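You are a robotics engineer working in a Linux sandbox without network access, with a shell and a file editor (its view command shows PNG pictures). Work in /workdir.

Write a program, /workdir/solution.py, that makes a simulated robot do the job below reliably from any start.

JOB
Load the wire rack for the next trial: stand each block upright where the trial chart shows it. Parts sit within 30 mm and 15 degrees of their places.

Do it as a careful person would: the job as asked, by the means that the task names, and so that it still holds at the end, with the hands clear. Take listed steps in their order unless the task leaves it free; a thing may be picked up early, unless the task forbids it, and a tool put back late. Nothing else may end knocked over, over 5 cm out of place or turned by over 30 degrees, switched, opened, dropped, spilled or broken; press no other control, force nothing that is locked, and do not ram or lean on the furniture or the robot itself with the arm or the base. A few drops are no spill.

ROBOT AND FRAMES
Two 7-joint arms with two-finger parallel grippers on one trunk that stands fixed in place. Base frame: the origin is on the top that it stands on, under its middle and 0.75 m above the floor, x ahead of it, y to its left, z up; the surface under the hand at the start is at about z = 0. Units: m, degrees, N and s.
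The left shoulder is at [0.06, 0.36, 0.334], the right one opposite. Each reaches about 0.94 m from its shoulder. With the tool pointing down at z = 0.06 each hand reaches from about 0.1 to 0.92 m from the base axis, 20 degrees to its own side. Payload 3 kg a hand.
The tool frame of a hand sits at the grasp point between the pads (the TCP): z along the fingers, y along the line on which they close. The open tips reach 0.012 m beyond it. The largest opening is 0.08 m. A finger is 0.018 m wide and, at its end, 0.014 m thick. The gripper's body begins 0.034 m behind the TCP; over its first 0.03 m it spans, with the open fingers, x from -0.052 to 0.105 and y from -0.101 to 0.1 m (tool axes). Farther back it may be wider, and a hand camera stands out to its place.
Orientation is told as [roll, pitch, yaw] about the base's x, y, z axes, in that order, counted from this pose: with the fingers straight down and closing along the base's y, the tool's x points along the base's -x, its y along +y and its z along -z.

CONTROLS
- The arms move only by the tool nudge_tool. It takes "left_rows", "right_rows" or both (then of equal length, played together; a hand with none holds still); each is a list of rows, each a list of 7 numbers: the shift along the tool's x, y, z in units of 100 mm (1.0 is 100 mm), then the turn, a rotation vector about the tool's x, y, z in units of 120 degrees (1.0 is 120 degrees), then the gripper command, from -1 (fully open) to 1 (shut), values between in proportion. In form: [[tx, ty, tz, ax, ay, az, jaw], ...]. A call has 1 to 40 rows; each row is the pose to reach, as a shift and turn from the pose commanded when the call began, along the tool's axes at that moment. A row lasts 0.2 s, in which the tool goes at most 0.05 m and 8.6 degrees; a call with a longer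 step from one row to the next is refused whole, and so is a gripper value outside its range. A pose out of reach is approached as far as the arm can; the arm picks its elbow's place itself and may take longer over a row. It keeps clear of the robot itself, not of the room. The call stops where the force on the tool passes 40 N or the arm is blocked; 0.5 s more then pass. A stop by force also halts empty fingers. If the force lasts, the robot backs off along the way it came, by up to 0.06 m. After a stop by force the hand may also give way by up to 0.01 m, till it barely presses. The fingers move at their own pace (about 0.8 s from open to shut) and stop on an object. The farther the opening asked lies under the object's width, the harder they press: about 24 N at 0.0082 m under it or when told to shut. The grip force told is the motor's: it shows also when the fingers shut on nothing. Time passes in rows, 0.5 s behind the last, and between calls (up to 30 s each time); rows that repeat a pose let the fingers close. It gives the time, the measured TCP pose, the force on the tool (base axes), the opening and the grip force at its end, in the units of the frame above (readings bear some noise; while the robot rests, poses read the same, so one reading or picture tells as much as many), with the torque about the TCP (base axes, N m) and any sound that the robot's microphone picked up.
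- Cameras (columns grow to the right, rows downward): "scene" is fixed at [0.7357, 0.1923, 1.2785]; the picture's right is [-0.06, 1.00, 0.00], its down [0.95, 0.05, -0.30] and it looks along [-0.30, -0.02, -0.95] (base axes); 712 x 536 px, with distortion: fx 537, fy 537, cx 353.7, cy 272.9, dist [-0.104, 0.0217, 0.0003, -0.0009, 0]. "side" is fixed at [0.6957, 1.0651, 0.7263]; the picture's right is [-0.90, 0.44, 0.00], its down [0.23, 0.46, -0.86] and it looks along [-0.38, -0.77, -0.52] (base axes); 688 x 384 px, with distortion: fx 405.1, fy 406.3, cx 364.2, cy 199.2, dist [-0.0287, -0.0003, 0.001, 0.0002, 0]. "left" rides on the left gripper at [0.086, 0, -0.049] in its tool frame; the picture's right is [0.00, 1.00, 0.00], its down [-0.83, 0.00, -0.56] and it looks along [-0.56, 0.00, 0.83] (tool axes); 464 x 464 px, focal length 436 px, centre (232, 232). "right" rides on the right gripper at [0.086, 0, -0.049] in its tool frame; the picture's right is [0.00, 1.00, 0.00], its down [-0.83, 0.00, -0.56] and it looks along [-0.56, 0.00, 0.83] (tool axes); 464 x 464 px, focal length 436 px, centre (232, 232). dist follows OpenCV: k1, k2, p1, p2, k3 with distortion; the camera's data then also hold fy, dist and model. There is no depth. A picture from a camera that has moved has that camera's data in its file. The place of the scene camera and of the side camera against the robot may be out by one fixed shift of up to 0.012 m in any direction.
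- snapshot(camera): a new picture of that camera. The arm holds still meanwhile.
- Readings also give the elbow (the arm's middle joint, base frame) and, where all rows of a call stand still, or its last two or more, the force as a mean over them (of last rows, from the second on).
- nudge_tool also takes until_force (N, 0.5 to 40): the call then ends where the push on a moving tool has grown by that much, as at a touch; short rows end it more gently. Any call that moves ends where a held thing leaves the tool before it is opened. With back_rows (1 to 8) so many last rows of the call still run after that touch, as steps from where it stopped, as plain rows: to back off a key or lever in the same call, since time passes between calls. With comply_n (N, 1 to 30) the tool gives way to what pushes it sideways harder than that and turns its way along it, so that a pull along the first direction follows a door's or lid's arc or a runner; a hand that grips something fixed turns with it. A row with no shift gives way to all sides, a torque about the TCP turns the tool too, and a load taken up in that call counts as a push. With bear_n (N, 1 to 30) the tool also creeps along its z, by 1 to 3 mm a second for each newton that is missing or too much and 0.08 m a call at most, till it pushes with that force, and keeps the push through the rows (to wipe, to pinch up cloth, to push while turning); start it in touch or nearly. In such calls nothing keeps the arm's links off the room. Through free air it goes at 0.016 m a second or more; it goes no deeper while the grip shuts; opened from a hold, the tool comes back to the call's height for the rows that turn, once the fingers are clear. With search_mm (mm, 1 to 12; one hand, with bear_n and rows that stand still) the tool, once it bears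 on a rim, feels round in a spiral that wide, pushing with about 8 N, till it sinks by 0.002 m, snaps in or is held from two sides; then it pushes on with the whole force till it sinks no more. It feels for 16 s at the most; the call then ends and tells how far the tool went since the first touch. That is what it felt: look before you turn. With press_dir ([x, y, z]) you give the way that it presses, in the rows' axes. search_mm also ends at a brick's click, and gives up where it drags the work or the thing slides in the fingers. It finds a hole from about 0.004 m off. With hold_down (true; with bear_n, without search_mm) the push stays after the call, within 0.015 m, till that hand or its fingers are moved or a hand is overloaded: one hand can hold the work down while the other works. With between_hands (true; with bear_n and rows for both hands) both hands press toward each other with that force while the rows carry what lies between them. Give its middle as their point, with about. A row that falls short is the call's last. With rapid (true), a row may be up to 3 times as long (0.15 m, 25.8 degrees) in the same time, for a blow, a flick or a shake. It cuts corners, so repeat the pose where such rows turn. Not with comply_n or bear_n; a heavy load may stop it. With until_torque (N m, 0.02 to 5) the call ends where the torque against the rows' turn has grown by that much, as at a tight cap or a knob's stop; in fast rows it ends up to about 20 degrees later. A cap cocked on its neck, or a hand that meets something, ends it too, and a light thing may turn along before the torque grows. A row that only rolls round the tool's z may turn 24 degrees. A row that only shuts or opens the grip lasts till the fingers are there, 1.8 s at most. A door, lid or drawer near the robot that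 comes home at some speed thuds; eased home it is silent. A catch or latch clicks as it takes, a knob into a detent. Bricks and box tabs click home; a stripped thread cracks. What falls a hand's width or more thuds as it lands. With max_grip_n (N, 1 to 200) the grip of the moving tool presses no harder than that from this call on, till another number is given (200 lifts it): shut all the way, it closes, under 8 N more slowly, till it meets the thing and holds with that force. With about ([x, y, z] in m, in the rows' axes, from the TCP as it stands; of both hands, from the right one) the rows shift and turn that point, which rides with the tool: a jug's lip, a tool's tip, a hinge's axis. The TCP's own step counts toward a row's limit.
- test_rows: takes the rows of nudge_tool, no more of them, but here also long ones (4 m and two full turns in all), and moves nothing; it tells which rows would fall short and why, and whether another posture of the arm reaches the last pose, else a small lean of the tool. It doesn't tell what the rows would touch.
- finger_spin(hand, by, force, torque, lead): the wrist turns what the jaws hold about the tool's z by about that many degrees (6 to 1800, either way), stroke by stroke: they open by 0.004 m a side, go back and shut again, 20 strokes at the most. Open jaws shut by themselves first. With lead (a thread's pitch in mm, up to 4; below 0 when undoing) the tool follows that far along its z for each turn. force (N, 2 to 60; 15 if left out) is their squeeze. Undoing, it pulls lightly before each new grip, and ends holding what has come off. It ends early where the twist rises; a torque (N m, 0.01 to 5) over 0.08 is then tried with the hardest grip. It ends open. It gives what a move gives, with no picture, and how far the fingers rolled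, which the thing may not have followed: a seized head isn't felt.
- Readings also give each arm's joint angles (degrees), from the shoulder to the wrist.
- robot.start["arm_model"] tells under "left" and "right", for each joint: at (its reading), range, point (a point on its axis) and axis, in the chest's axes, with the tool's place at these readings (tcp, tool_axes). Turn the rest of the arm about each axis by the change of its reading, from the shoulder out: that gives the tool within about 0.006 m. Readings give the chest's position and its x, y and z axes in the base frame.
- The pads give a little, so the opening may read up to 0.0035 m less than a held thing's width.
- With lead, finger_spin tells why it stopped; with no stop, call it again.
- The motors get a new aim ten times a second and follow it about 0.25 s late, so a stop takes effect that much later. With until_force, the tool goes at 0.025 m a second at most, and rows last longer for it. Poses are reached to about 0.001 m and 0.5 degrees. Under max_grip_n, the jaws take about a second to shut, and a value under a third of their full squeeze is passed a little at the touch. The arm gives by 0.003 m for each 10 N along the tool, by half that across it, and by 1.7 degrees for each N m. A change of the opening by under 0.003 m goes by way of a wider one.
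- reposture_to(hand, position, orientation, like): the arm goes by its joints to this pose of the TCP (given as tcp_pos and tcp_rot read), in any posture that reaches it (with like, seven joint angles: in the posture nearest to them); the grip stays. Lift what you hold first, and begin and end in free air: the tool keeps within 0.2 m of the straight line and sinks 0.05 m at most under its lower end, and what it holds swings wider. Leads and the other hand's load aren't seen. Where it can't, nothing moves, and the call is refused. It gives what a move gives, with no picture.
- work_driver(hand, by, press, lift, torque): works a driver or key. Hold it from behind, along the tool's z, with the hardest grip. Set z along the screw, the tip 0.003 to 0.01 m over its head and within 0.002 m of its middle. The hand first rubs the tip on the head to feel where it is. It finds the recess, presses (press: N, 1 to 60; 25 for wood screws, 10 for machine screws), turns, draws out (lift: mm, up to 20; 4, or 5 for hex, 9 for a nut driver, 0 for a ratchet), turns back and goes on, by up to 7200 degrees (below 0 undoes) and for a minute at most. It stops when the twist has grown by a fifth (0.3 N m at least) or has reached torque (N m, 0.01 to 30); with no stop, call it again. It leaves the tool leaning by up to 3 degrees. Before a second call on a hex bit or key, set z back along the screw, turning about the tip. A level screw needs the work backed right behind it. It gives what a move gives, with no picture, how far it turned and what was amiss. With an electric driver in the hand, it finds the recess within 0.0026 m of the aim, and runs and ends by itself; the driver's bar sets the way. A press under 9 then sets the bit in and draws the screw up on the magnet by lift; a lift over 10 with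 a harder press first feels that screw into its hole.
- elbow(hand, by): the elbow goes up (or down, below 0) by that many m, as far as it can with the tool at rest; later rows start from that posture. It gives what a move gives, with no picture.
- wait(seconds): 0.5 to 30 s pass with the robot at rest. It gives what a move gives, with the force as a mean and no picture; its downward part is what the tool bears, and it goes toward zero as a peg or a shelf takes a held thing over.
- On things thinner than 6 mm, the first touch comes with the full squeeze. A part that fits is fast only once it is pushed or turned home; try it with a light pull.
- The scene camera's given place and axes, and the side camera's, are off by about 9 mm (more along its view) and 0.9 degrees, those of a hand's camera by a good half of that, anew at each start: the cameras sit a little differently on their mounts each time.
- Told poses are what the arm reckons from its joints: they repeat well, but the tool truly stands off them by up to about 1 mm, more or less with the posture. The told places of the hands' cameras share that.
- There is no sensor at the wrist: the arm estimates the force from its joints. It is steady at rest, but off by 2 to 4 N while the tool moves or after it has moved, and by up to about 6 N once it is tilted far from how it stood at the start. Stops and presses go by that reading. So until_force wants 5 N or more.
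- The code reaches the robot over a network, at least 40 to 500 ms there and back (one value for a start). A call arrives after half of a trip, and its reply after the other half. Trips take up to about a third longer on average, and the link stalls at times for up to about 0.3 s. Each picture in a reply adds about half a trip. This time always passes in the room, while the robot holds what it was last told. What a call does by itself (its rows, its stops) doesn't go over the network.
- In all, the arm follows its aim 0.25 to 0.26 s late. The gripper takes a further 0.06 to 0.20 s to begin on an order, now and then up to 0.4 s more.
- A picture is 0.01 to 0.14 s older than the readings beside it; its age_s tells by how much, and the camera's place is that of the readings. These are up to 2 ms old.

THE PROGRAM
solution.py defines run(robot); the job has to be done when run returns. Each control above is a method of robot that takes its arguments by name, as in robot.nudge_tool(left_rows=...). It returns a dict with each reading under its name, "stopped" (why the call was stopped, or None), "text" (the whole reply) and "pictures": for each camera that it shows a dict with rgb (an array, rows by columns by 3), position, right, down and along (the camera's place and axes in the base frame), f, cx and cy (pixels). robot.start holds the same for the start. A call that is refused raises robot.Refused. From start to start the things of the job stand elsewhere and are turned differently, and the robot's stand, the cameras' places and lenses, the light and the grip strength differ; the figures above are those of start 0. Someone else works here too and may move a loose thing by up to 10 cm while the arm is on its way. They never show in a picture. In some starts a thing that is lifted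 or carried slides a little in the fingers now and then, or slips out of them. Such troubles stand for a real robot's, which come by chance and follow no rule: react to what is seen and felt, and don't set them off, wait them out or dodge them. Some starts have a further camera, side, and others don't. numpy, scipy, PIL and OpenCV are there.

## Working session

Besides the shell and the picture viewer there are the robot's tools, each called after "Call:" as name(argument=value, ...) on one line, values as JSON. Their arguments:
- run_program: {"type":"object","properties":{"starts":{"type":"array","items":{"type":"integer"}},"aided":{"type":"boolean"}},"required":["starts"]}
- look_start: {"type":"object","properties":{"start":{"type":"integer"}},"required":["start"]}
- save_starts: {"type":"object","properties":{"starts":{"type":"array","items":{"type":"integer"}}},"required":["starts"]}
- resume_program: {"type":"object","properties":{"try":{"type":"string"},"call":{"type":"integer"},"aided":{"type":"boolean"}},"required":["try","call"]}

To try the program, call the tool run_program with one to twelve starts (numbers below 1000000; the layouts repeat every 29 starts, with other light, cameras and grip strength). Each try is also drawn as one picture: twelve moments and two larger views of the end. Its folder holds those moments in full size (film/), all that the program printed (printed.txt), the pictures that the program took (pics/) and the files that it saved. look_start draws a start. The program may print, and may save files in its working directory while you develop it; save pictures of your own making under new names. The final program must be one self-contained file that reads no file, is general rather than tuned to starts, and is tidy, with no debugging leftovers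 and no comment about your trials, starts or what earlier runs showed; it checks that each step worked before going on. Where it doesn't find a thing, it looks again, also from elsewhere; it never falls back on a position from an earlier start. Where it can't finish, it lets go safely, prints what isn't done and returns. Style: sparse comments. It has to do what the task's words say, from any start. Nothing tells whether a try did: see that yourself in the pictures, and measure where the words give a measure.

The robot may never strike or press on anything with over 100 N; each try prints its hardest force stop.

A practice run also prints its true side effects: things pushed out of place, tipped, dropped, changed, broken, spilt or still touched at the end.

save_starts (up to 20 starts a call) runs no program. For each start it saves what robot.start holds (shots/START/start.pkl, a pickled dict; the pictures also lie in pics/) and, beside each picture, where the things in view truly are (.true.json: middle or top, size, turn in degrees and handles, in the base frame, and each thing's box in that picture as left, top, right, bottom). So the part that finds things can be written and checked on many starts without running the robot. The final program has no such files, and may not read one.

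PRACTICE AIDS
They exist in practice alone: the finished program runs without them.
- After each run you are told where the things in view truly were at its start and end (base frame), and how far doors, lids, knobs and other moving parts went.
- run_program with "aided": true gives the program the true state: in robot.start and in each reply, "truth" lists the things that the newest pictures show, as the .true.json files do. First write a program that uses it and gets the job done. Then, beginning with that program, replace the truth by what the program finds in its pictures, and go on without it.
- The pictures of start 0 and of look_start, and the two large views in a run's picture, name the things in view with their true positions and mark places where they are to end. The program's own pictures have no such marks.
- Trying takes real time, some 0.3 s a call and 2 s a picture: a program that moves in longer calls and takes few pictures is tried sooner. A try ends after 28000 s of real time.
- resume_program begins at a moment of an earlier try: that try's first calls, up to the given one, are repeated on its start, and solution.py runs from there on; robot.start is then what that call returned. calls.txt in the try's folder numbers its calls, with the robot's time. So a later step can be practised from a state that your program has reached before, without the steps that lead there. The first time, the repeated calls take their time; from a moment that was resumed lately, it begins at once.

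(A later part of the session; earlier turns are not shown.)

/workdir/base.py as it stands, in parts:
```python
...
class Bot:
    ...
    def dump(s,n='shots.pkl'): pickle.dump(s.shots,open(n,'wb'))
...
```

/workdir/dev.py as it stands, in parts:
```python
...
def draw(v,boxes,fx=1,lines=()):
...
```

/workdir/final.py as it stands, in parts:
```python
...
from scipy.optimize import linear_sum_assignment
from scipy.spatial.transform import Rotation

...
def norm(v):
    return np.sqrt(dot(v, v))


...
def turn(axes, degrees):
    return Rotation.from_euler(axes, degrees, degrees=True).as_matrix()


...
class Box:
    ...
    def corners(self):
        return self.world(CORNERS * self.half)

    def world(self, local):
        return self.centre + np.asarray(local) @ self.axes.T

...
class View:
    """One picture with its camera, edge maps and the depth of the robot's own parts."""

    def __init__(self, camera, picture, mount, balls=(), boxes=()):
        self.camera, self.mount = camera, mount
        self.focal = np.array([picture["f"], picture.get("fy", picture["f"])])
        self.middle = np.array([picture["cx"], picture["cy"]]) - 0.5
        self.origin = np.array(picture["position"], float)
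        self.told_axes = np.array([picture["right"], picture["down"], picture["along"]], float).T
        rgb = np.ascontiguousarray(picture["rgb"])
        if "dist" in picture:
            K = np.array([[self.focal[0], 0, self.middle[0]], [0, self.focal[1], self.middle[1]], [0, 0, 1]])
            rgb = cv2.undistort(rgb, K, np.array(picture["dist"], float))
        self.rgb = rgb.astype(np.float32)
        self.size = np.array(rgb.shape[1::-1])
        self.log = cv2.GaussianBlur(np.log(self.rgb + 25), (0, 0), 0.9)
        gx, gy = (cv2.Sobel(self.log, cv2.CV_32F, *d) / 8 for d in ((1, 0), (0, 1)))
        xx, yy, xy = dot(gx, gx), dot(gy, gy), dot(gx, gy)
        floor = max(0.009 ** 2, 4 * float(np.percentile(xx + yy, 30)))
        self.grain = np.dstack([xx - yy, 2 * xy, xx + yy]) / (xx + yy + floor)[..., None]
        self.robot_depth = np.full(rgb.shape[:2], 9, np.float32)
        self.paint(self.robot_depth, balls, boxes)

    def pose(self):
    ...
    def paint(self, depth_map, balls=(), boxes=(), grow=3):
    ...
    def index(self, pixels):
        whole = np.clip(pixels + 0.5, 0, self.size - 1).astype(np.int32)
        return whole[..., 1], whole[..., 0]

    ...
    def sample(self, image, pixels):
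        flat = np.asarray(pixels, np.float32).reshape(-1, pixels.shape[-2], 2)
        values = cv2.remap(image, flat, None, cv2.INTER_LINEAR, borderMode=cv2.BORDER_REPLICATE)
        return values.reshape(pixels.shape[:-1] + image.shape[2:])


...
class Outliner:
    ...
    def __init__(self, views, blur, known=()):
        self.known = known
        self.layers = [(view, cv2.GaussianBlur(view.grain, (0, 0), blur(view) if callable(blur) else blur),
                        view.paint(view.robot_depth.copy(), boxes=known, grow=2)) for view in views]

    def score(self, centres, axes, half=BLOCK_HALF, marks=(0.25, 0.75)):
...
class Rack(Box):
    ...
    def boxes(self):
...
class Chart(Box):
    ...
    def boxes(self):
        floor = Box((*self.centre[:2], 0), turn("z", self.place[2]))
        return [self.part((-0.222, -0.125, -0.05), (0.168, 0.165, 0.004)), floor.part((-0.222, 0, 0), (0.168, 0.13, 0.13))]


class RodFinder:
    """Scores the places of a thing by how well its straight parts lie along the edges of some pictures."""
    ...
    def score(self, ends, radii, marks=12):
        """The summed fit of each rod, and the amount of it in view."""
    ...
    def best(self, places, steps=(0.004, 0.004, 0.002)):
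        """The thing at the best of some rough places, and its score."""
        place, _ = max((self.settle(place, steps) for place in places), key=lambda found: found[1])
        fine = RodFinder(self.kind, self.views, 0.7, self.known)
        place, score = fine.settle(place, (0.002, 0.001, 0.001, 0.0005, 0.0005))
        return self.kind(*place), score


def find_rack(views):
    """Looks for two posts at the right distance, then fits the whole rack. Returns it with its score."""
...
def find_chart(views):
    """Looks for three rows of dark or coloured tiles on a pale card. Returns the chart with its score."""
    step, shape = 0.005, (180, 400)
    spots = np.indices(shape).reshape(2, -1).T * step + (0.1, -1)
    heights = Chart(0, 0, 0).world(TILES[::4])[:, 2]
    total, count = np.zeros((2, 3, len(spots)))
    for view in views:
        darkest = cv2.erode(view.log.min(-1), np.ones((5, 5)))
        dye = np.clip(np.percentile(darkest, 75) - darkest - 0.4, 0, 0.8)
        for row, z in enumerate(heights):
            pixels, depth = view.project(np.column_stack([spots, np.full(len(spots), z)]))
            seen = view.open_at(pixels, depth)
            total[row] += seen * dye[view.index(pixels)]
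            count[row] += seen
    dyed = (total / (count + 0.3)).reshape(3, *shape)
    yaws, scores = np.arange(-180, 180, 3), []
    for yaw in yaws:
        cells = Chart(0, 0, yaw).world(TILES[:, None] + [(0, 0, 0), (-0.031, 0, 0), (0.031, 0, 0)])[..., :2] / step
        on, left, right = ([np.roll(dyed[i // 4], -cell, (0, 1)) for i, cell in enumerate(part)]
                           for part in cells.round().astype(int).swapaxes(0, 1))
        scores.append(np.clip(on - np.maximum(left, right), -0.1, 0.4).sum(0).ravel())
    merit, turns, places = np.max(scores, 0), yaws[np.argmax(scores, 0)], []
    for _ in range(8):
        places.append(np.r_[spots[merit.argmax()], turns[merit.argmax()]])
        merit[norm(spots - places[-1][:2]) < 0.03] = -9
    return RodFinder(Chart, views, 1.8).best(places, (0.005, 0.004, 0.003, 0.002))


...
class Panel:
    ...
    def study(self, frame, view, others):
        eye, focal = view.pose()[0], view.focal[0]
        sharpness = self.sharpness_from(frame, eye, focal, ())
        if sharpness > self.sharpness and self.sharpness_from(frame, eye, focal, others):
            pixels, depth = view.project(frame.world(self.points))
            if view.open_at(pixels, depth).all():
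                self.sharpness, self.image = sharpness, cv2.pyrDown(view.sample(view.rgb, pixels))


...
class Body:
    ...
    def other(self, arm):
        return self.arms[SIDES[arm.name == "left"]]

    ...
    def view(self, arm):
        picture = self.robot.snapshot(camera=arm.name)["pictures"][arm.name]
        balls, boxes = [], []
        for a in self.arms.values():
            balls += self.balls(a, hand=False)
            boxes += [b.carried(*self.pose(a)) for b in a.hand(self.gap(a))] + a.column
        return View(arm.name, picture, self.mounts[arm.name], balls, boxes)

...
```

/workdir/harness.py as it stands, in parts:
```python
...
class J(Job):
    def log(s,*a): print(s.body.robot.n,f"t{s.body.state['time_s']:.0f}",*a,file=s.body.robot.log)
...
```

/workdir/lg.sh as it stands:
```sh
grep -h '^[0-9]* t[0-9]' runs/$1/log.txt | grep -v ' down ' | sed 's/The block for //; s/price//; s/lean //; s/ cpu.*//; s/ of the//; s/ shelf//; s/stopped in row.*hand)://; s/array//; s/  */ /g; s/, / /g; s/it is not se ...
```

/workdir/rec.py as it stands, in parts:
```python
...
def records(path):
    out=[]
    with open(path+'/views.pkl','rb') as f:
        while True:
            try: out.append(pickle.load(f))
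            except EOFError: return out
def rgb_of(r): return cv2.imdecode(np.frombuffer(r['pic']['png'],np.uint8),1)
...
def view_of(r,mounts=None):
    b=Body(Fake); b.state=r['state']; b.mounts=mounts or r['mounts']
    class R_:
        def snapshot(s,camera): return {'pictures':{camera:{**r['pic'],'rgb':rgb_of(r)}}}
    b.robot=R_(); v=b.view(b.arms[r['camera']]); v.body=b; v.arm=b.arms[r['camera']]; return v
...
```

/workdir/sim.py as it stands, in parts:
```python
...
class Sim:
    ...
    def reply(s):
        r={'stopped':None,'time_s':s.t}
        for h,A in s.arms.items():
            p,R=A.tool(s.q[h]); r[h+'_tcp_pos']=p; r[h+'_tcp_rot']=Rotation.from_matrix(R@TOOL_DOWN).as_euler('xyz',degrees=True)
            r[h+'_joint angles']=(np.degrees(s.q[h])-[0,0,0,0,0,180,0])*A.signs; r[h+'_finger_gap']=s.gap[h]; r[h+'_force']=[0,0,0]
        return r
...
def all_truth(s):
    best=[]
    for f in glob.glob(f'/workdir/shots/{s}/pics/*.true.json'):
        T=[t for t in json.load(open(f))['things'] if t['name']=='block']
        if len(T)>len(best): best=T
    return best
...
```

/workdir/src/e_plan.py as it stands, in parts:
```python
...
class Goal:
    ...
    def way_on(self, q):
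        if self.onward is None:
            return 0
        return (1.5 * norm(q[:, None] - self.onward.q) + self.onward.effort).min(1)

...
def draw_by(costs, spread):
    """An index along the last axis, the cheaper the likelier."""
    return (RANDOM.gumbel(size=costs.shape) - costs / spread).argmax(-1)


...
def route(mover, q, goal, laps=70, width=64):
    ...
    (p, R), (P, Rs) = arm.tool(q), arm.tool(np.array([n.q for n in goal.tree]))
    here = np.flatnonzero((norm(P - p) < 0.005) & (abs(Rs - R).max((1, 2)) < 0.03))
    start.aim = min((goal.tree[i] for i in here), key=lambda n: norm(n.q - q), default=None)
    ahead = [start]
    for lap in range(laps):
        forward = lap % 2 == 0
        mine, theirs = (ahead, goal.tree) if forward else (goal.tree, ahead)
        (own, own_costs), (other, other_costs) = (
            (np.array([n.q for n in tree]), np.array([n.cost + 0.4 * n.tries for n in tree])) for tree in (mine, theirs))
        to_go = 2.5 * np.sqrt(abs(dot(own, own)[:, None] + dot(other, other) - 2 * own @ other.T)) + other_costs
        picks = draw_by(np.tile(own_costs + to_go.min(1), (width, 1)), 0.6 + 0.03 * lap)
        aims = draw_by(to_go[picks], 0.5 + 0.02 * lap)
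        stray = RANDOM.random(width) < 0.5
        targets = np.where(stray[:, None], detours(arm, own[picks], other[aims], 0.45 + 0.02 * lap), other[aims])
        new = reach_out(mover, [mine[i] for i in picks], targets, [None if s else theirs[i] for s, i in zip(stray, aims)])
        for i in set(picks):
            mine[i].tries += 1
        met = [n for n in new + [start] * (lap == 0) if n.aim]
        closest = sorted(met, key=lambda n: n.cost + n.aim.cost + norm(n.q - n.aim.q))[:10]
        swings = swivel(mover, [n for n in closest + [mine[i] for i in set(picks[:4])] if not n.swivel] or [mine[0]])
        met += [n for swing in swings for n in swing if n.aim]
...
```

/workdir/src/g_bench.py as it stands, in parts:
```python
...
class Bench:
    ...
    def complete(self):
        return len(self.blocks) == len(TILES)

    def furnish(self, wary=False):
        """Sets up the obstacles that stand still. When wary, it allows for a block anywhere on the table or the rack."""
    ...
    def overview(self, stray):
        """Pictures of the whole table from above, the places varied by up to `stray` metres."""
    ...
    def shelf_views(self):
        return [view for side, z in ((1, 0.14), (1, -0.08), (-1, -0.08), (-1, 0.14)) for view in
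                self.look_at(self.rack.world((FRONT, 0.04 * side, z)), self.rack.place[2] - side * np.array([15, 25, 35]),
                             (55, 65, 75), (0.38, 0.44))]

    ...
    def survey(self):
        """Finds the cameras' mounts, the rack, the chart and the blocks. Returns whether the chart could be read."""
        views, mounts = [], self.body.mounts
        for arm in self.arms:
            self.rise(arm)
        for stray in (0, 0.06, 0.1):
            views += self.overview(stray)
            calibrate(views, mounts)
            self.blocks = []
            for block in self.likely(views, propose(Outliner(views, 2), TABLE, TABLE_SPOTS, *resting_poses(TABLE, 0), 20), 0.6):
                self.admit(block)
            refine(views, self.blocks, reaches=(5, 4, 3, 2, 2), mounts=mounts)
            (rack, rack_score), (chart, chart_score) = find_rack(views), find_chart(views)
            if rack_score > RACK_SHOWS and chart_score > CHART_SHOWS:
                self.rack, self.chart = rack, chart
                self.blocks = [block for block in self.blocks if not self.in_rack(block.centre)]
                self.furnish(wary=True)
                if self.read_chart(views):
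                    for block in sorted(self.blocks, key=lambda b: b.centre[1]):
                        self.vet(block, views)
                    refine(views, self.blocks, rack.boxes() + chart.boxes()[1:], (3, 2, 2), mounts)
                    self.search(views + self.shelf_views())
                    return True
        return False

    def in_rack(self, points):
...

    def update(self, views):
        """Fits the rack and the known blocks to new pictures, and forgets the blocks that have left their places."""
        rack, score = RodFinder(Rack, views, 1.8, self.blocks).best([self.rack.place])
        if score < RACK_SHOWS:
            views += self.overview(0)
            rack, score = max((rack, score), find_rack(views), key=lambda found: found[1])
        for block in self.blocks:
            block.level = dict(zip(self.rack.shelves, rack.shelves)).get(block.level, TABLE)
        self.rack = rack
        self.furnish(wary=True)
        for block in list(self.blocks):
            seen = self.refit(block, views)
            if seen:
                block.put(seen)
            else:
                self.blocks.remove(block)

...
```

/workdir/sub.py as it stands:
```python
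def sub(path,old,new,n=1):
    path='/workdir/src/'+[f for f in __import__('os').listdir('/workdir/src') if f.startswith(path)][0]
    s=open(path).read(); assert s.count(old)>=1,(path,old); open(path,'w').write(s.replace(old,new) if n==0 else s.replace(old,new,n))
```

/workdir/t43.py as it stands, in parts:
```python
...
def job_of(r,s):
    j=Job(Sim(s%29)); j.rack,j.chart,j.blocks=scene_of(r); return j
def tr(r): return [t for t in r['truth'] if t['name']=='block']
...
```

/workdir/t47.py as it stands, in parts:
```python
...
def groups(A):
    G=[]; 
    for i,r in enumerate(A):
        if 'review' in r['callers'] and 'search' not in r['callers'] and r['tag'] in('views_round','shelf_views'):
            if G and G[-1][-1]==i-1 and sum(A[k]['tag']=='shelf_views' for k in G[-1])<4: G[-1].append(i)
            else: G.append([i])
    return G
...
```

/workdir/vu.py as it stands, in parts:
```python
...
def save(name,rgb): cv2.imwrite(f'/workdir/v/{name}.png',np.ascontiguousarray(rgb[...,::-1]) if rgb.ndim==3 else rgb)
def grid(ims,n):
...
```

```bash
cd /workdir; python - <<'E'
from sub import sub
sub('c_','''        self.rgb = rgb.astype(np.float32)
        self.size = np.array(rgb.shape[1::-1])
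        self.log = cv2.GaussianBlur(np.log(self.rgb + 25), (0, 0), 0.9)
        gx, gy = (cv2.Sobel(self.log, cv2.CV_32F, *d) / 8 for d in ((1, 0), (0, 1)))
        xx, yy, xy = dot(gx, gx), dot(gy, gy), dot(gx, gy)
        floor = max(0.009 ** 2, 4 * float(np.percentile(xx + yy, 30)))
        self.grain = np.dstack([xx - yy, 2 * xy, xx + yy]) / (xx + yy + floor)[..., None]
        self.robot_depth = np.full(rgb.shape[:2], 9, np.float32)
        self.paint(self.robot_depth, balls, boxes)
''','''        self.rgb, self.size = rgb, np.array(rgb.shape[1::-1])
        self.log = cv2.GaussianBlur(np.log(rgb.astype(np.float32) + 25), (0, 0), 0.9)
        self.robot_depth = self.paint(np.full(rgb.shape[:2], 9, np.float32), balls, boxes)

    def grain(self, blur):
        """The direction of the edges at each pixel, as the cosine and sine of twice their normal's angle."""
        gx, gy = (cv2.Sobel(self.log, cv2.CV_32F, *d) / 8 for d in ((1, 0), (0, 1)))
        xx, yy, xy = dot(gx, gx), dot(gy, gy), dot(gx, gy)
        floor = max(0.009 ** 2, 4 * float(np.percentile(xx + yy, 30)))
        return cv2.GaussianBlur(np.dstack([xx - yy, 2 * xy]) / (xx + yy + floor)[..., None], (0, 0), blur)
''')
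sub('c_','"""One picture with its camera, edge maps and the depth of the robot\'s own parts."""','"""One picture with its camera and the depth of the robot\'s own parts."""')
sub('c_','cv2.GaussianBlur(view.grain, (0, 0), blur(view) if callable(blur) else blur),','view.grain(blur(view) if callable(blur) else blur),')
sub('c_','''        rgb = np.ascontiguousarray(picture["rgb"])
        if "dist" in picture:
            K = np.array([[self.focal[0], 0, self.middle[0]], [0, self.focal[1], self.middle[1]], [0, 0, 1]])
            rgb = cv2.undistort(rgb, K, np.array(picture["dist"], float))
''','''        rgb = np.ascontiguousarray(picture["rgb"], np.uint8)
        if "dist" in picture:
            K = np.array([[self.focal[0], 0, self.middle[0]], [0, self.focal[1], self.middle[1]], [0, 0, 1]])
            rgb = cv2.undistort(rgb, K, np.array(picture["dist"], float))
''')
sub('d_read','cv2.pyrDown(view.sample(view.rgb, pixels))','cv2.pyrDown(view.sample(view.rgb, pixels).astype(np.float32))')
sub('d_rack','''    yaws, scores = np.arange(-180, 180, 3), []
    for yaw in yaws:''','''    merit, turns, places = np.full(len(spots), -9.0), np.zeros(len(spots)), []
    for yaw in range(-180, 180, 3):''')
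sub('d_rack','''        scores.append(np.clip(on - np.maximum(left, right), -0.1, 0.4).sum(0).ravel())
    merit, turns, places = np.max(scores, 0), yaws[np.argmax(scores, 0)], []
''','''        score = np.clip(on - np.maximum(left, right), -0.1, 0.4).sum(0).ravel()
        turns[score > merit], merit = yaw, np.maximum(merit, score)
''')
sub('e_','''            (np.array([n.q for n in tree]), np.array([n.cost + 0.4 * n.tries for n in tree])) for tree in (mine, theirs))
        to_go = 2.5 * np.sqrt(abs(dot(own, own)[:, None] + dot(other, other) - 2 * own @ other.T)) + other_costs
        picks = draw_by(np.tile(own_costs + to_go.min(1), (width, 1)), 0.6 + 0.03 * lap)
        aims = draw_by(to_go[picks], 0.5 + 0.02 * lap)
''','''            (np.array([n.q for n in tree]), np.array([n.cost + 0.4 * n.tries for n in tree])) for tree in (mine, theirs))
        to_go = np.concatenate([(2.5 * cdist(part, other) + other_costs).min(1) for part in np.array_split(own, 8)])
        picks = draw_by(np.tile(own_costs + to_go, (width, 1)), 0.6 + 0.03 * lap)
        aims = draw_by(2.5 * cdist(own[picks], other) + other_costs, 0.5 + 0.02 * lap)
''')
sub('e_','(1.5 * norm(q[:, None] - self.onward.q) + self.onward.effort)','(1.5 * cdist(q, self.onward.q) + self.onward.effort)')
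sub('a_','from scipy.spatial.transform','from scipy.spatial.distance import cdist\nfrom scipy.spatial.transform')
E
sed -i 's/print(.undone.,/print(f"rss {__import__(\x27resource\x27).getrusage(0).ru_maxrss\/\/1024}",\x27undone\x27,/' harness.py; grep -n undone harness.py
export OMP_NUM_THREADS=1; python t75.py & python sim.py 3; wait; for s in 62 68 69; do ./lg.sh 015_start$s | grep -v == ; done
```

```text
23:        print(f"rss {__import__('resource').getrusage(0).ru_maxrss//1024}",'undone',j.unfilled(),'moves',sum(j.moves.values()),'mishaps',sum(j.mishaps.values()),f'cpu {time.process_time():.0f}')
start 98 peak 98 0s
33 Counter({'overview': 14, 'inspect': 14, 'shelf_views': 4, 'read_chart': 1})
14 views 171 peak 170 1s
0.5041900542748262
rack 173 peak 252 2s
0.8163978364466502
chart 184 peak 284 5s
all views 252 peak 284 5s
proposals 356 peak 372 21s
likely 356 peak 372 23s
[array([0.5205, 0.35  , 0.2653]), array([0.3768, 0.283 , 0.0504]), array([0.5411, 0.3547, 0.2386])]
update 347 peak 460 24s
3 0.0 12 12 cpu 72 t 658 7l57! 0l0 3l25 4r57 8r57 11r57 10l61 6r57 1r25* 1r0 5l57 9l57 2r57* 2l0 R []
316 t876 gone 6 [0.255 0.588 0.05 ]
317 t880 !! place 3 middle: unseen
318 t881 review [([0.2551 0.5879 0.05 ])]
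337 t922 reviewed 12 [2 6 10] [0.524 0.2 0.75 ]
434 t1209 review
448 t1248 reviewed 12 [] [0.524 0.2 0.75 ]
285 t735 gone 5 [0.205 0.063 0.053]
286 t739 !! place 2 middle: unseen
287 t740 review [([0.2048 0.0629 0.05 ])]
308 t806 gone 5 [0.205 0.063 0.053]
363 t937 reviewed 12 [1 4 5 8 9 10] [0.524 0.2 0.75 ]
580 t1509 review
595 t1540 reviewed 12 [] [0.521 0.204 0.875]
150 t319 gone None [0.169 0.191 0.051]
307 t746 !! place 4 bottom: no way found
316 t799 review [([0.361  0.6117 0.05 ])]
340 t847 reviewed 12 [3 8 9 10 11] [0.522 0.401 0.625]
546 t1373 review
564 t1410 reviewed 12 [] [0.522 0.402 0.625]
```

```bash
cd /workdir; cat > t76.py <<'E'
from t43 import *
ims=[]
for run in (sorted(glob.glob('runs/015*'))[1:]+['runs/014_start64'])[int(sys.argv[1])::2]:
    A=records(run); s=int(run.split('start')[1]); i=0; groups=[]
    for r in A:
        if r['tag'] in('views_round','shelf_views') and 'review' in r['callers'] and 'search' not in r['callers']:
            if not groups or groups[-1][-1] is not prev or (prev['tag'],r['tag'])==('shelf_views','views_round'): groups.append([])
            groups[-1].append(r)
        prev=r
    first=[r['rack'] for r in A if r['rack'] is not None][0]; print(run,'survey',first)
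    for G in groups:
        V=[view_of(r) for r in G]; j=job_of(G[-1],s); T=[t for r in G for t in r['truth'] if 'rack' in t['name']]
        rack,sc=RodFinder(Rack,V,1.8,j.blocks).best([first]); f=RodFinder(Rack,V,0.7,j.blocks)
        tot,sh=f.score(Rack(*first).world(f.ends),f.radii)
        print('  ',G[0]['n'],len(V),T and T[0]['centre'][:2],rack.place,f'{sc:.3f} old {f.fit([first])[0]:.3f} posts shown',sh[:2].round(1),(tot/(sh+1e-9))[:2].round(2))
        if s==76 and G[0]['n'] in range(399,425): save('a',grid([draw(v,Rack(*first).boxes()[:2])[::-1,::-1] for v in V],4))
E
export OMP_NUM_THREADS=1; (python t76.py 0 > o0.txt & python t76.py 1 > o1.txt; wait); cat o0.txt o1.txt
```

```text
runs/015_start62 survey [0.5234 0.1995 0.75  ]
   320 7 [0.523, 0.201] [0.5239 0.1995 0.75  ] 0.571 old 0.570 posts shown [1.2 0.5] [0.7  0.65]
   437 4 [0.523, 0.201] [0.5244 0.2    0.75  ] 0.616 old 0.603 posts shown [0.8 0.8] [0.79 0.79]
runs/015_start68 survey [0.5239 0.1995 0.875 ]
   291 6 [0.523, 0.201] [0.5239 0.2    0.75  ] 0.577 old 0.573 posts shown [1.2 1.6] [0.75 0.69]
   584 4 [0.523, 0.201] [0.5214 0.2035 0.875 ] 0.555 old 0.544 posts shown [1.  0.3] [0.78 0.59]
runs/015_start74 survey [0.5231 0.001  0.75  ]
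   384 4 [0.523, 0.001] [0.5211 0.0025 1.    ] 0.563 old 0.550 posts shown [0.8 0.7] [0.84 0.44]
runs/015_start76 survey [0.5234 0.2015 0.625 ]
   216 3 [0.523, 0.201] [0.5219 0.201  0.625 ] 0.554 old 0.529 posts shown [1.2 0.4] [0.84 0.78]
   272 6 [0.523, 0.201] [0.5219 0.201  0.5   ] 0.581 old 0.545 posts shown [1.1 1.3] [0.69 0.74]
   305 6 [0.523, 0.201] [0.5204 0.204  0.75  ] 0.580 old 0.539 posts shown [1.  0.8] [0.78 0.76]
   403 6 [0.523, 0.201] [0.5199 0.2065 0.875 ] 0.578 old 0.503 posts shown [1.2 0.5] [0.81 0.76]
   457 7 [0.523, 0.201] [0.5204 0.207  0.375 ] 0.581 old 0.551 posts shown [1.2 1.7] [0.69 0.79]
   548 7 [0.523, 0.201] [0.5189 0.2065 0.75  ] 0.617 old 0.537 posts shown [0.5 0.7] [0.96 0.83]
   793 6 [0.523, 0.201] [0.5214 0.2005 0.25  ] 0.611 old 0.568 posts shown [1.1 0.9] [0.8  0.84]
   834 6 [0.523, 0.201] [0.5219 0.2005 0.625 ] 0.557 old 0.533 posts shown [1.1 0.2] [0.81 0.76]
   901 4 [0.523, 0.201] [0.5194 0.2075 0.875 ] 0.567 old 0.483 posts shown [1.  0.3] [0.78 0.56]
runs/015_start65 survey [0.5216 0.0008 0.625 ]
   194 7 [0.523, 0.001] [ 0.5211 -0.0012  0.875 ] 0.579 old 0.557 posts shown [0.8 1. ] [0.76 0.72]
   317 7 [0.523, 0.001] [0.5206 0.0028 0.625 ] 0.546 old 0.541 posts shown [1.  0.7] [0.8 0.7]
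   425 7 [0.523, 0.001] [0.5201 0.0023 1.25  ] 0.567 old 0.553 posts shown [1.8 0.7] [0.7  0.53]
   678 4 [0.523, 0.001] [0.5191 0.0038 1.25  ] 0.543 old 0.512 posts shown [1.2 0.8] [0.72 0.49]
runs/015_start69 survey [0.5229 0.402  0.625 ]
   318 7 [0.523, 0.401] [0.5224 0.401  0.625 ] 0.564 old 0.543 posts shown [1.1 3.2] [0.76 0.63]
   550 4 [0.523, 0.401] [0.5219 0.4015 0.625 ] 0.555 old 0.538 posts shown [1.5 1.7] [0.75 0.68]
runs/015_start75 survey [0.5229 0.3995 0.75  ]
   228 4 [0.523, 0.401] [0.5229 0.399  1.    ] 0.551 old 0.546 posts shown [1.1 2. ] [0.76 0.65]
   290 7 [0.523, 0.401] [0.5229 0.3995 0.75  ] 0.546 old 0.546 posts shown [1.9 2.8] [0.69 0.61]
   404 7 [0.523, 0.401] [0.5229 0.3995 0.75  ] 0.559 old 0.559 posts shown [1.6 1.9] [0.74 0.71]
   600 4 [0.523, 0.401] [0.5219 0.4    0.625 ] 0.572 old 0.557 posts shown [1.8 1.8] [0.72 0.62]
runs/014_start64 survey [0.5219 0.0015 0.75  ]
   200 7 [0.523, 0.001] [0.5214 0.0015 0.5   ] 0.621 old 0.611 posts shown [1.3 0.9] [0.9  0.82]
   232 7 [0.523, 0.001] [0.5199 0.007  0.375 ] 0.566 old 0.534 posts shown [0.8 0.5] [0.9  0.61]
   316 7 [0.523, 0.001] [0.5214 0.001  0.5   ] 0.632 old 0.617 posts shown [0.9 1.6] [0.88 0.74]
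   365 7 [0.523, 0.001] [0.5214 0.001  0.5   ] 0.602 old 0.587 posts shown [1.3 0.7] [0.86 0.67]
   420 7 [0.523, 0.001] [0.5209 0.001  0.625 ] 0.598 old 0.588 posts shown [1.2 1.8] [0.9  0.62]
   461 4 [0.523, 0.001] [0.5194 0.0065 0.5   ] 0.550 old 0.499 posts shown [1.5 0.2] [0.81 0.47]
   582 4 [0.523, 0.001] [0.5179 0.0035 1.25  ] 0.547 old 0.494 posts shown [0.5 0.8] [0.9  0.72]
```

View /workdir/v/a.png

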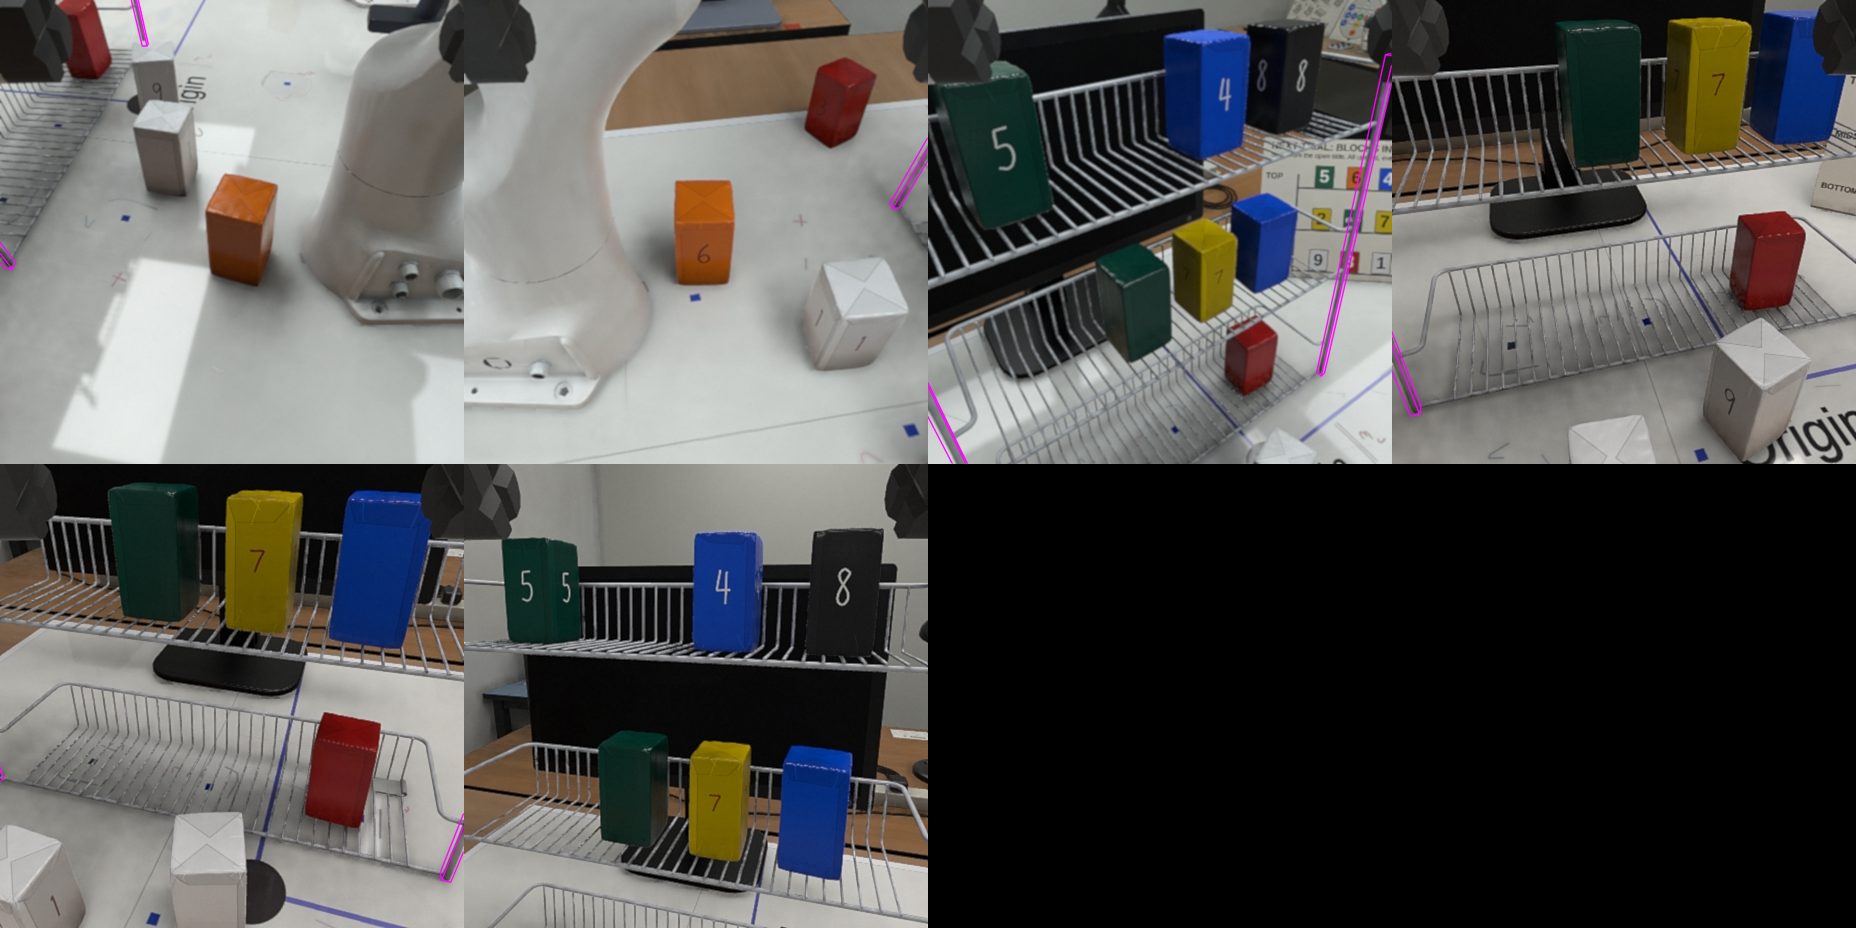

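```bash
cd /workdir; python - <<'E'
from sub import sub
sub('g_','''        """Fits the rack and the known blocks to new pictures, and forgets the blocks that have left their places."""
        rack, score = RodFinder(Rack, views, 1.8, self.blocks).best([self.rack.place])
        if score < RACK_SHOWS:
            views += self.overview(0)
            rack, score = max((rack, score), find_rack(views), key=lambda found: found[1])
        for block in self.blocks:
            block.level = dict(zip(self.rack.shelves, rack.shelves)).get(block.level, TABLE)
        self.rack = rack
        self.furnish(wary=True)
        for block in list(self.blocks):''','''        """Fits the known blocks to new pictures, and forgets those that have left their places."""
        for block in list(self.blocks):''')
sub('g_','''    def update(self, views):''','''    def check_rack(self, views):
        """Finds the rack anew if some pictures don't show it where it was."""
        rack, score = RodFinder(Rack, views, 1.8, self.blocks).best([self.rack.place])
        if score < RACK_SHOWS or norm(rack.corners() - self.rack.corners()).max() > 0.012:
            rack, score = find_rack(self.overview(0))
            if score > RACK_SHOWS:
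                for block in self.blocks:
                    block.level = dict(zip(self.rack.shelves, rack.shelves)).get(block.level, TABLE)
                self.rack = rack
                self.furnish(wary=True)

    def update(self, views):''')
sub('g_','''+ self.shelf_views()
        self.update(views)
        if not self.complete():''','''+ self.shelf_views()
        self.check_rack(views)
        self.update(views)
        if not self.complete():''')
E
python - <<'E'
from t43 import *
A=records('runs/015_start76'); r=[r for r in A if r['tag']=='read_chart'][0]
save('a',cv2.resize(rgb_of(r)[::-1,::-1],None,fx=2.2,fy=2.2,interpolation=cv2.INTER_CUBIC))
E
```

```text
(no output)
```

View /workdir/v/a.png

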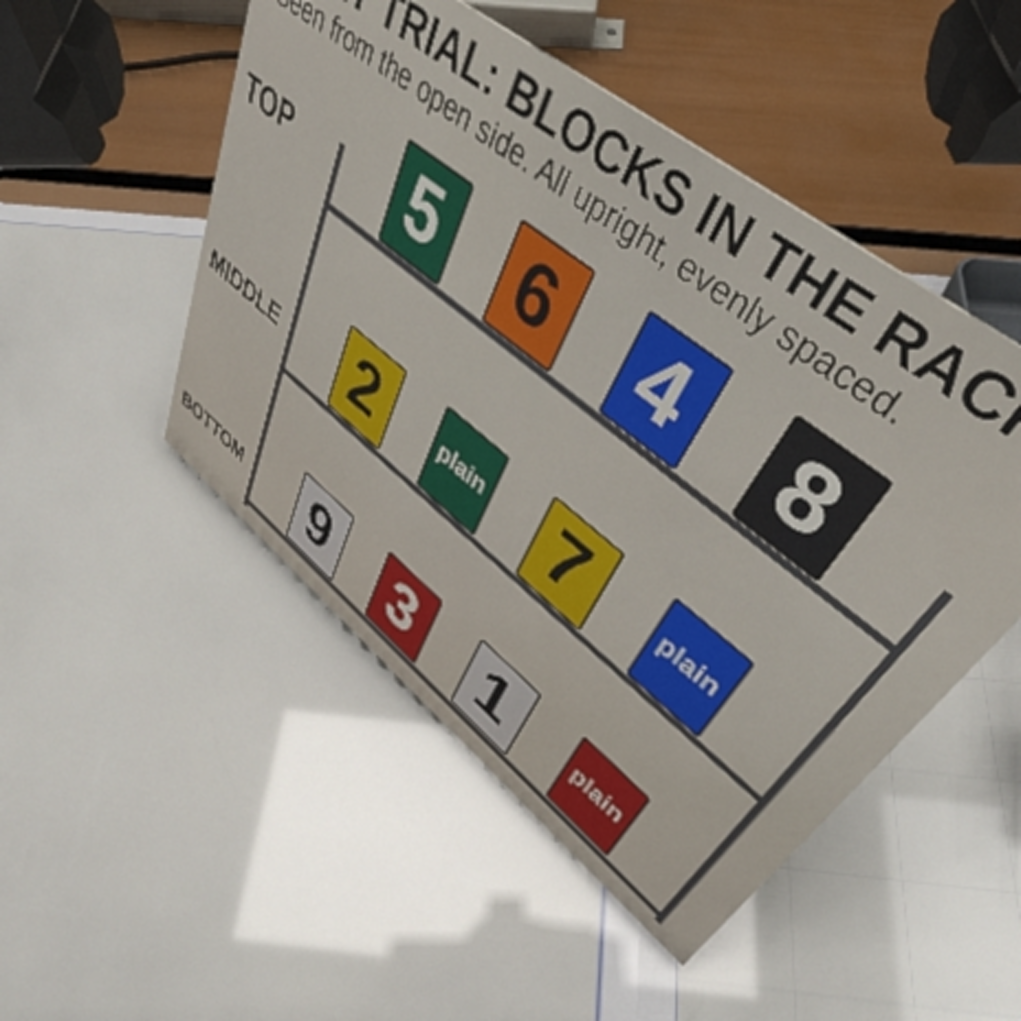

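```bash
cd /workdir; python - <<'E'
from t43 import *
for s in (62,65,68,69,74,75,76):
    A=records(f'runs/015_start{s}'); print(s,sorted({(t['tilt']) for r in A[-4:] for t in tr(r)}))
A=records('runs/015_start65'); ims=[]
for r in A:
    if 272<=r['n']<=332:
        T=[(t['centre'],t['yaw'],t['tilt']) for t in tr(r) if t['size']==[t2 for t2 in __import__('sim').all_truth(65%29)][6]['size']]
        print(r['n'],r['tag'],r['hand'],r['camera'],T)
        if r['n']<=318: ims.append(cv2.putText(rgb_of(r)[::-1,::-1].copy(),str(r['n']),(3,20),0,0.7,(0,255,0),2))
save('a',grid([cv2.resize(i,(330,330)) for i in ims[-10:]],5))
E
sed -n '284,316p' runs/015_start65/calls.txt | tr '\n' ';'; grep -v == runs/015_start65/log.txt | sed -n '5,22p' | cut -c1-200
```

```text
62 [4]
65 [4]
68 [4]
69 [4]
74 [4]
75 [4]
76 [4]
272 check None right [([0.175, -0.57, 0.053], -50.0, 0)]
278 check None right [([0.175, -0.57, 0.053], -50.0, 0)]
280 check None right [([0.175, -0.57, 0.053], -50.0, 0)]
283 take shut right [([0.175, -0.569, 0.053], -50.0, 0)]
287 deliver carried right [([0.298, -0.184, 0.386], -97.0, 54)]
293 check None right [([0.483, -0.047, 0.239], -90.0, 94)]
299 check None left [([0.483, -0.047, 0.239], -90.0, 94)]
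301 check None left [([0.483, -0.047, 0.239], -90.0, 94)]
304 take shut left [([0.483, -0.047, 0.239], -90.0, 94)]
311 deliver carried left [([0.483, -0.047, 0.239], -90.0, 94)]
317 views_round None left [([0.483, -0.047, 0.239], -90.0, 94)]
319 views_round None left [([0.483, -0.047, 0.239], -90.0, 94)]
321 views_round None left [([0.483, -0.047, 0.239], -90.0, 94)]
323 shelf_views None left [([0.483, -0.047, 0.239], -90.0, 94)]
326 shelf_views None left [([0.483, -0.047, 0.239], -90.0, 94)]
328 shelf_views None left [([0.483, -0.047, 0.239], -90.0, 94)]
330 shelf_views None left [([0.483, -0.047, 0.239], -90.0, 94)]
332 overview None left [([0.483, -0.047, 0.239], -90.0, 94)]
284 701.2 s nudge_tool;285 705.0 s nudge_tool;286 707.4 s nudge_tool;287 707.7 s snapshot;288 710.4 s nudge_tool;289 717.9 s nudge_tool;290 721.8 s nudge_tool;291 723.3 s nudge_tool;292 728.3 s nudge_tool;293 728.6 s snapshot;294 739.2 s nudge_tool;295 741.6 s nudge_tool;296 745.1 s nudge_tool;297 748.5 s nudge_tool;298 751.5 s nudge_tool;299 751.9 s snapshot;300 755.9 s nudge_tool;301 756.2 s snapshot;302 760.1 s nudge_tool;303 761.7 s nudge_tool;304 762.0 s snapshot;305 767.2 s nudge_tool;306 769.5 s elbow;307 771.4 s nudge_tool;308 772.9 s elbow;309 779.5 s nudge_tool;310 783.1 s nudge_tool;311 783.4 s snapshot;312 785.9 s nudge_tool;313 787.7 s nudge_tool;314 789.7 s nudge_tool;315 798.5 s nudge_tool;316 801.1 s nudge_tool;190 nudge_tool ['lower', 'move', 'command'] {'until_force': 10} stopped in row 3 (left hand): the held thing left the tool; the commanded pose is now the measured one
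190 t467   down 23.4 0.0
191 t470   !! The block for place 3 of the middle shelf: it has left the hand
192 t472 review [array([0.3576, 0.0871, 0.05  ])]
246 t598  reviewed 12 [0, 4, 5, 6, 8, 9, 10, 11] [0.521 0.    0.625]
269 t654   down 2.7 0.0519
290 t722   down -5.8 0.0546
312 nudge_tool ['deliver', 'move', 'command'] {} stopped in row 8 (left hand): the held thing left the tool; the commanded pose is now the measured one
313 t788   !! The block for place 1 of the bottom shelf: stopped in row 8 (left hand): the held thing left the tool; the commanded pose is now the measured one
314 t790 review [array([0.3493, 0.0432, 0.05  ])]
330 t821   gone 6 [ 0.52  -0.047  0.262]
379 t942  reviewed 12 [0, 4, 5, 6, 8, 9, 10, 11] [0.521 0.001 0.625]
397 t998   down 0.0 0.0546
419 t1067   down -1.3 0.0546
422 t1072   gone 8 [0.191 0.109 0.051]
422 t1072   !! The block for place 1 of the bottom shelf: it is not seen where it should be
423 t1074 review [array([0.1912, 0.109 , 0.05  ])]
441 t1108  reviewed 12 [0, 4, 5, 6, 8, 9, 10, 11] [0.52  0.002 1.25 ]
```

View /workdir/v/a.png

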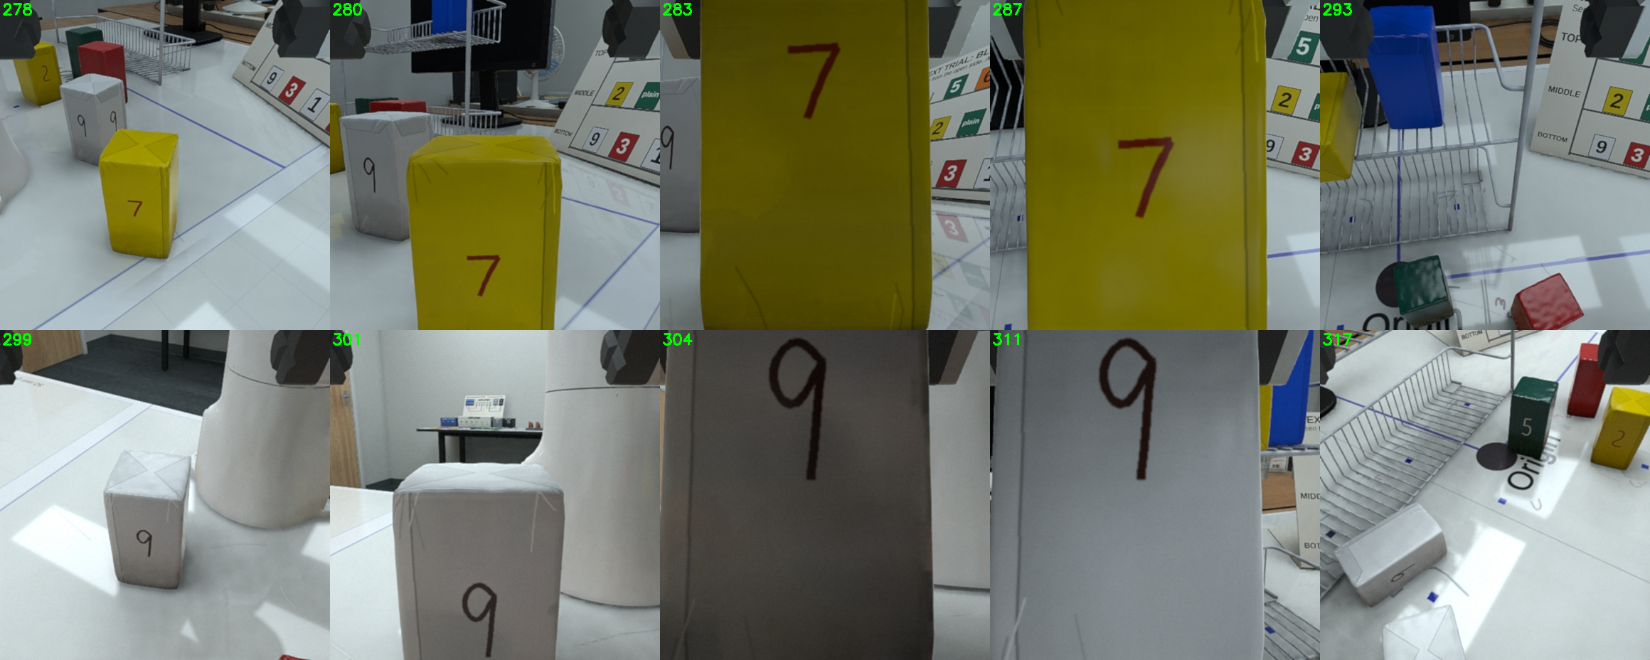

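```bash
cd /workdir; cat > t77.py <<'E'
from t43 import *
from sim import all_truth
P=[]
for run in sorted(glob.glob('runs/01[45]*')):
    A=records(run); s=int(run.split('start')[1]); first=None; sizes=[t['size'] for t in all_truth(s%29)]
    for r in A:
        if r['hand'] not in('shut','carried'): continue
        h=r['camera']; p=np.array(r['state'][h+'_tcp_pos']); R=turn('xyz',r['state'][h+'_tcp_rot'])@TOOL_DOWN
        T=tr(r)
        if not T: 
            if r['hand']=='shut': first=None
            continue
        t=min(T,key=lambda t:norm(t['centre']-p)); c=(t['centre']-p)@R*1000
        if norm(c)>90: 
            if r['hand']=='shut': first=None
            continue
        if r['hand']=='shut': first=(r,c,t)
        elif first:
            P.append(dict(s=s,n=r['n'],a=rgb_of(first[0]),b=rgb_of(r),c0=first[1],d=c-first[1],gap=r['state'][h+'_finger_gap']-first[0]['state'][h+'_finger_gap'],t0=first[2],t=t,k=sizes.index(t['size']) if t['size'] in sizes else -1,R0=turn('xyz',first[0]['state'][h+'_tcp_rot'])@TOOL_DOWN,p0=np.array(first[0]['state'][h+'_tcp_pos']),mount=r['mounts'][h]))
pickle.dump(P,open('t77.pkl','wb')); print(len(P)); ims=[]
for x in P:
    if norm(x['d'])>2.5 or x['gap']<-0.00015:
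        print(x['s'],x['n'],x['k'],x['c0'].round(),x['d'].round(),round(x['gap']*1000,1),x['t']['tilt'])
        if norm(x['d'])>5: ims.append(cv2.putText(cv2.resize(np.hstack([x['a'][::-1,::-1],x['b'][::-1,::-1]]),(460,230)),f"{x['s']} {x['n']}",(3,20),0,0.7,(0,255,0),2))
save('a',grid(ims[:24],4))
E
python t77.py
```

```text
281
44 121 7 [22. -2. 27.] [0. 1. 0.] -0.3 37
44 289 11 [19.  0. 28.] [21. -1. 17.] -0.7 38
64 175 4 [19.  0. 27.] [26. -1. 11.] -0.7 25
64 180 4 [19.  0. 27.] [25. -1. 13.] -0.7 0
64 186 4 [19.  0. 27.] [25. -0. 12.] -0.9 21
64 191 4 [19.  0. 27.] [26.  0. 10.] -0.9 88
65 867 0 [ 0. -0. 29.] [-1.  0. 21.] -0.4 4
65 872 0 [ 0. -0. 29.] [ 1.  0. 27.] -0.4 1
65 878 0 [ 0. -0. 29.] [-0. -0. 27.] -0.4 1
65 883 0 [ 0. -0. 29.] [-0.  0. 27.] -0.4 0
65 890 0 [ 0. -0. 29.] [-0.  1. 27.] -0.4 0
65 1232 0 [-8. -0. 32.] [1. 1. 0.] -0.4 14
67 216 9 [20.  0. 24.] [-2. -1.  1.] -0.2 12
68 153 7 [24. -2. 28.] [ 0.  1. -1.] -0.4 13
68 1478 9 [21. -1. 27.] [ 1.  0. -0.] -0.2 63
68 1787 0 [-0. -0. 29.] [-8.  0. -2.] 0.0 15
70 108 7 [21. -2. 29.] [ 0.  0. -0.] -0.4 28
70 147 0 [-0. -1. 29.] [-3.  0.  0.] 0.0 4
70 314 11 [20.  1. 25.] [-3. -1.  0.] 0.0 44
65 287 6 [20. -0. 28.] [21. -0. 10.] 0.0 54
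69 413 10 [ 0. -0. 28.] [1. 1. 0.] -0.2 1
76 264 5 [ 0.  0. 29.] [ 1. -0. 31.] -0.7 0
76 538 10 [-0. -0. 26.] [-5.  1. 28.] -0.7 0
```

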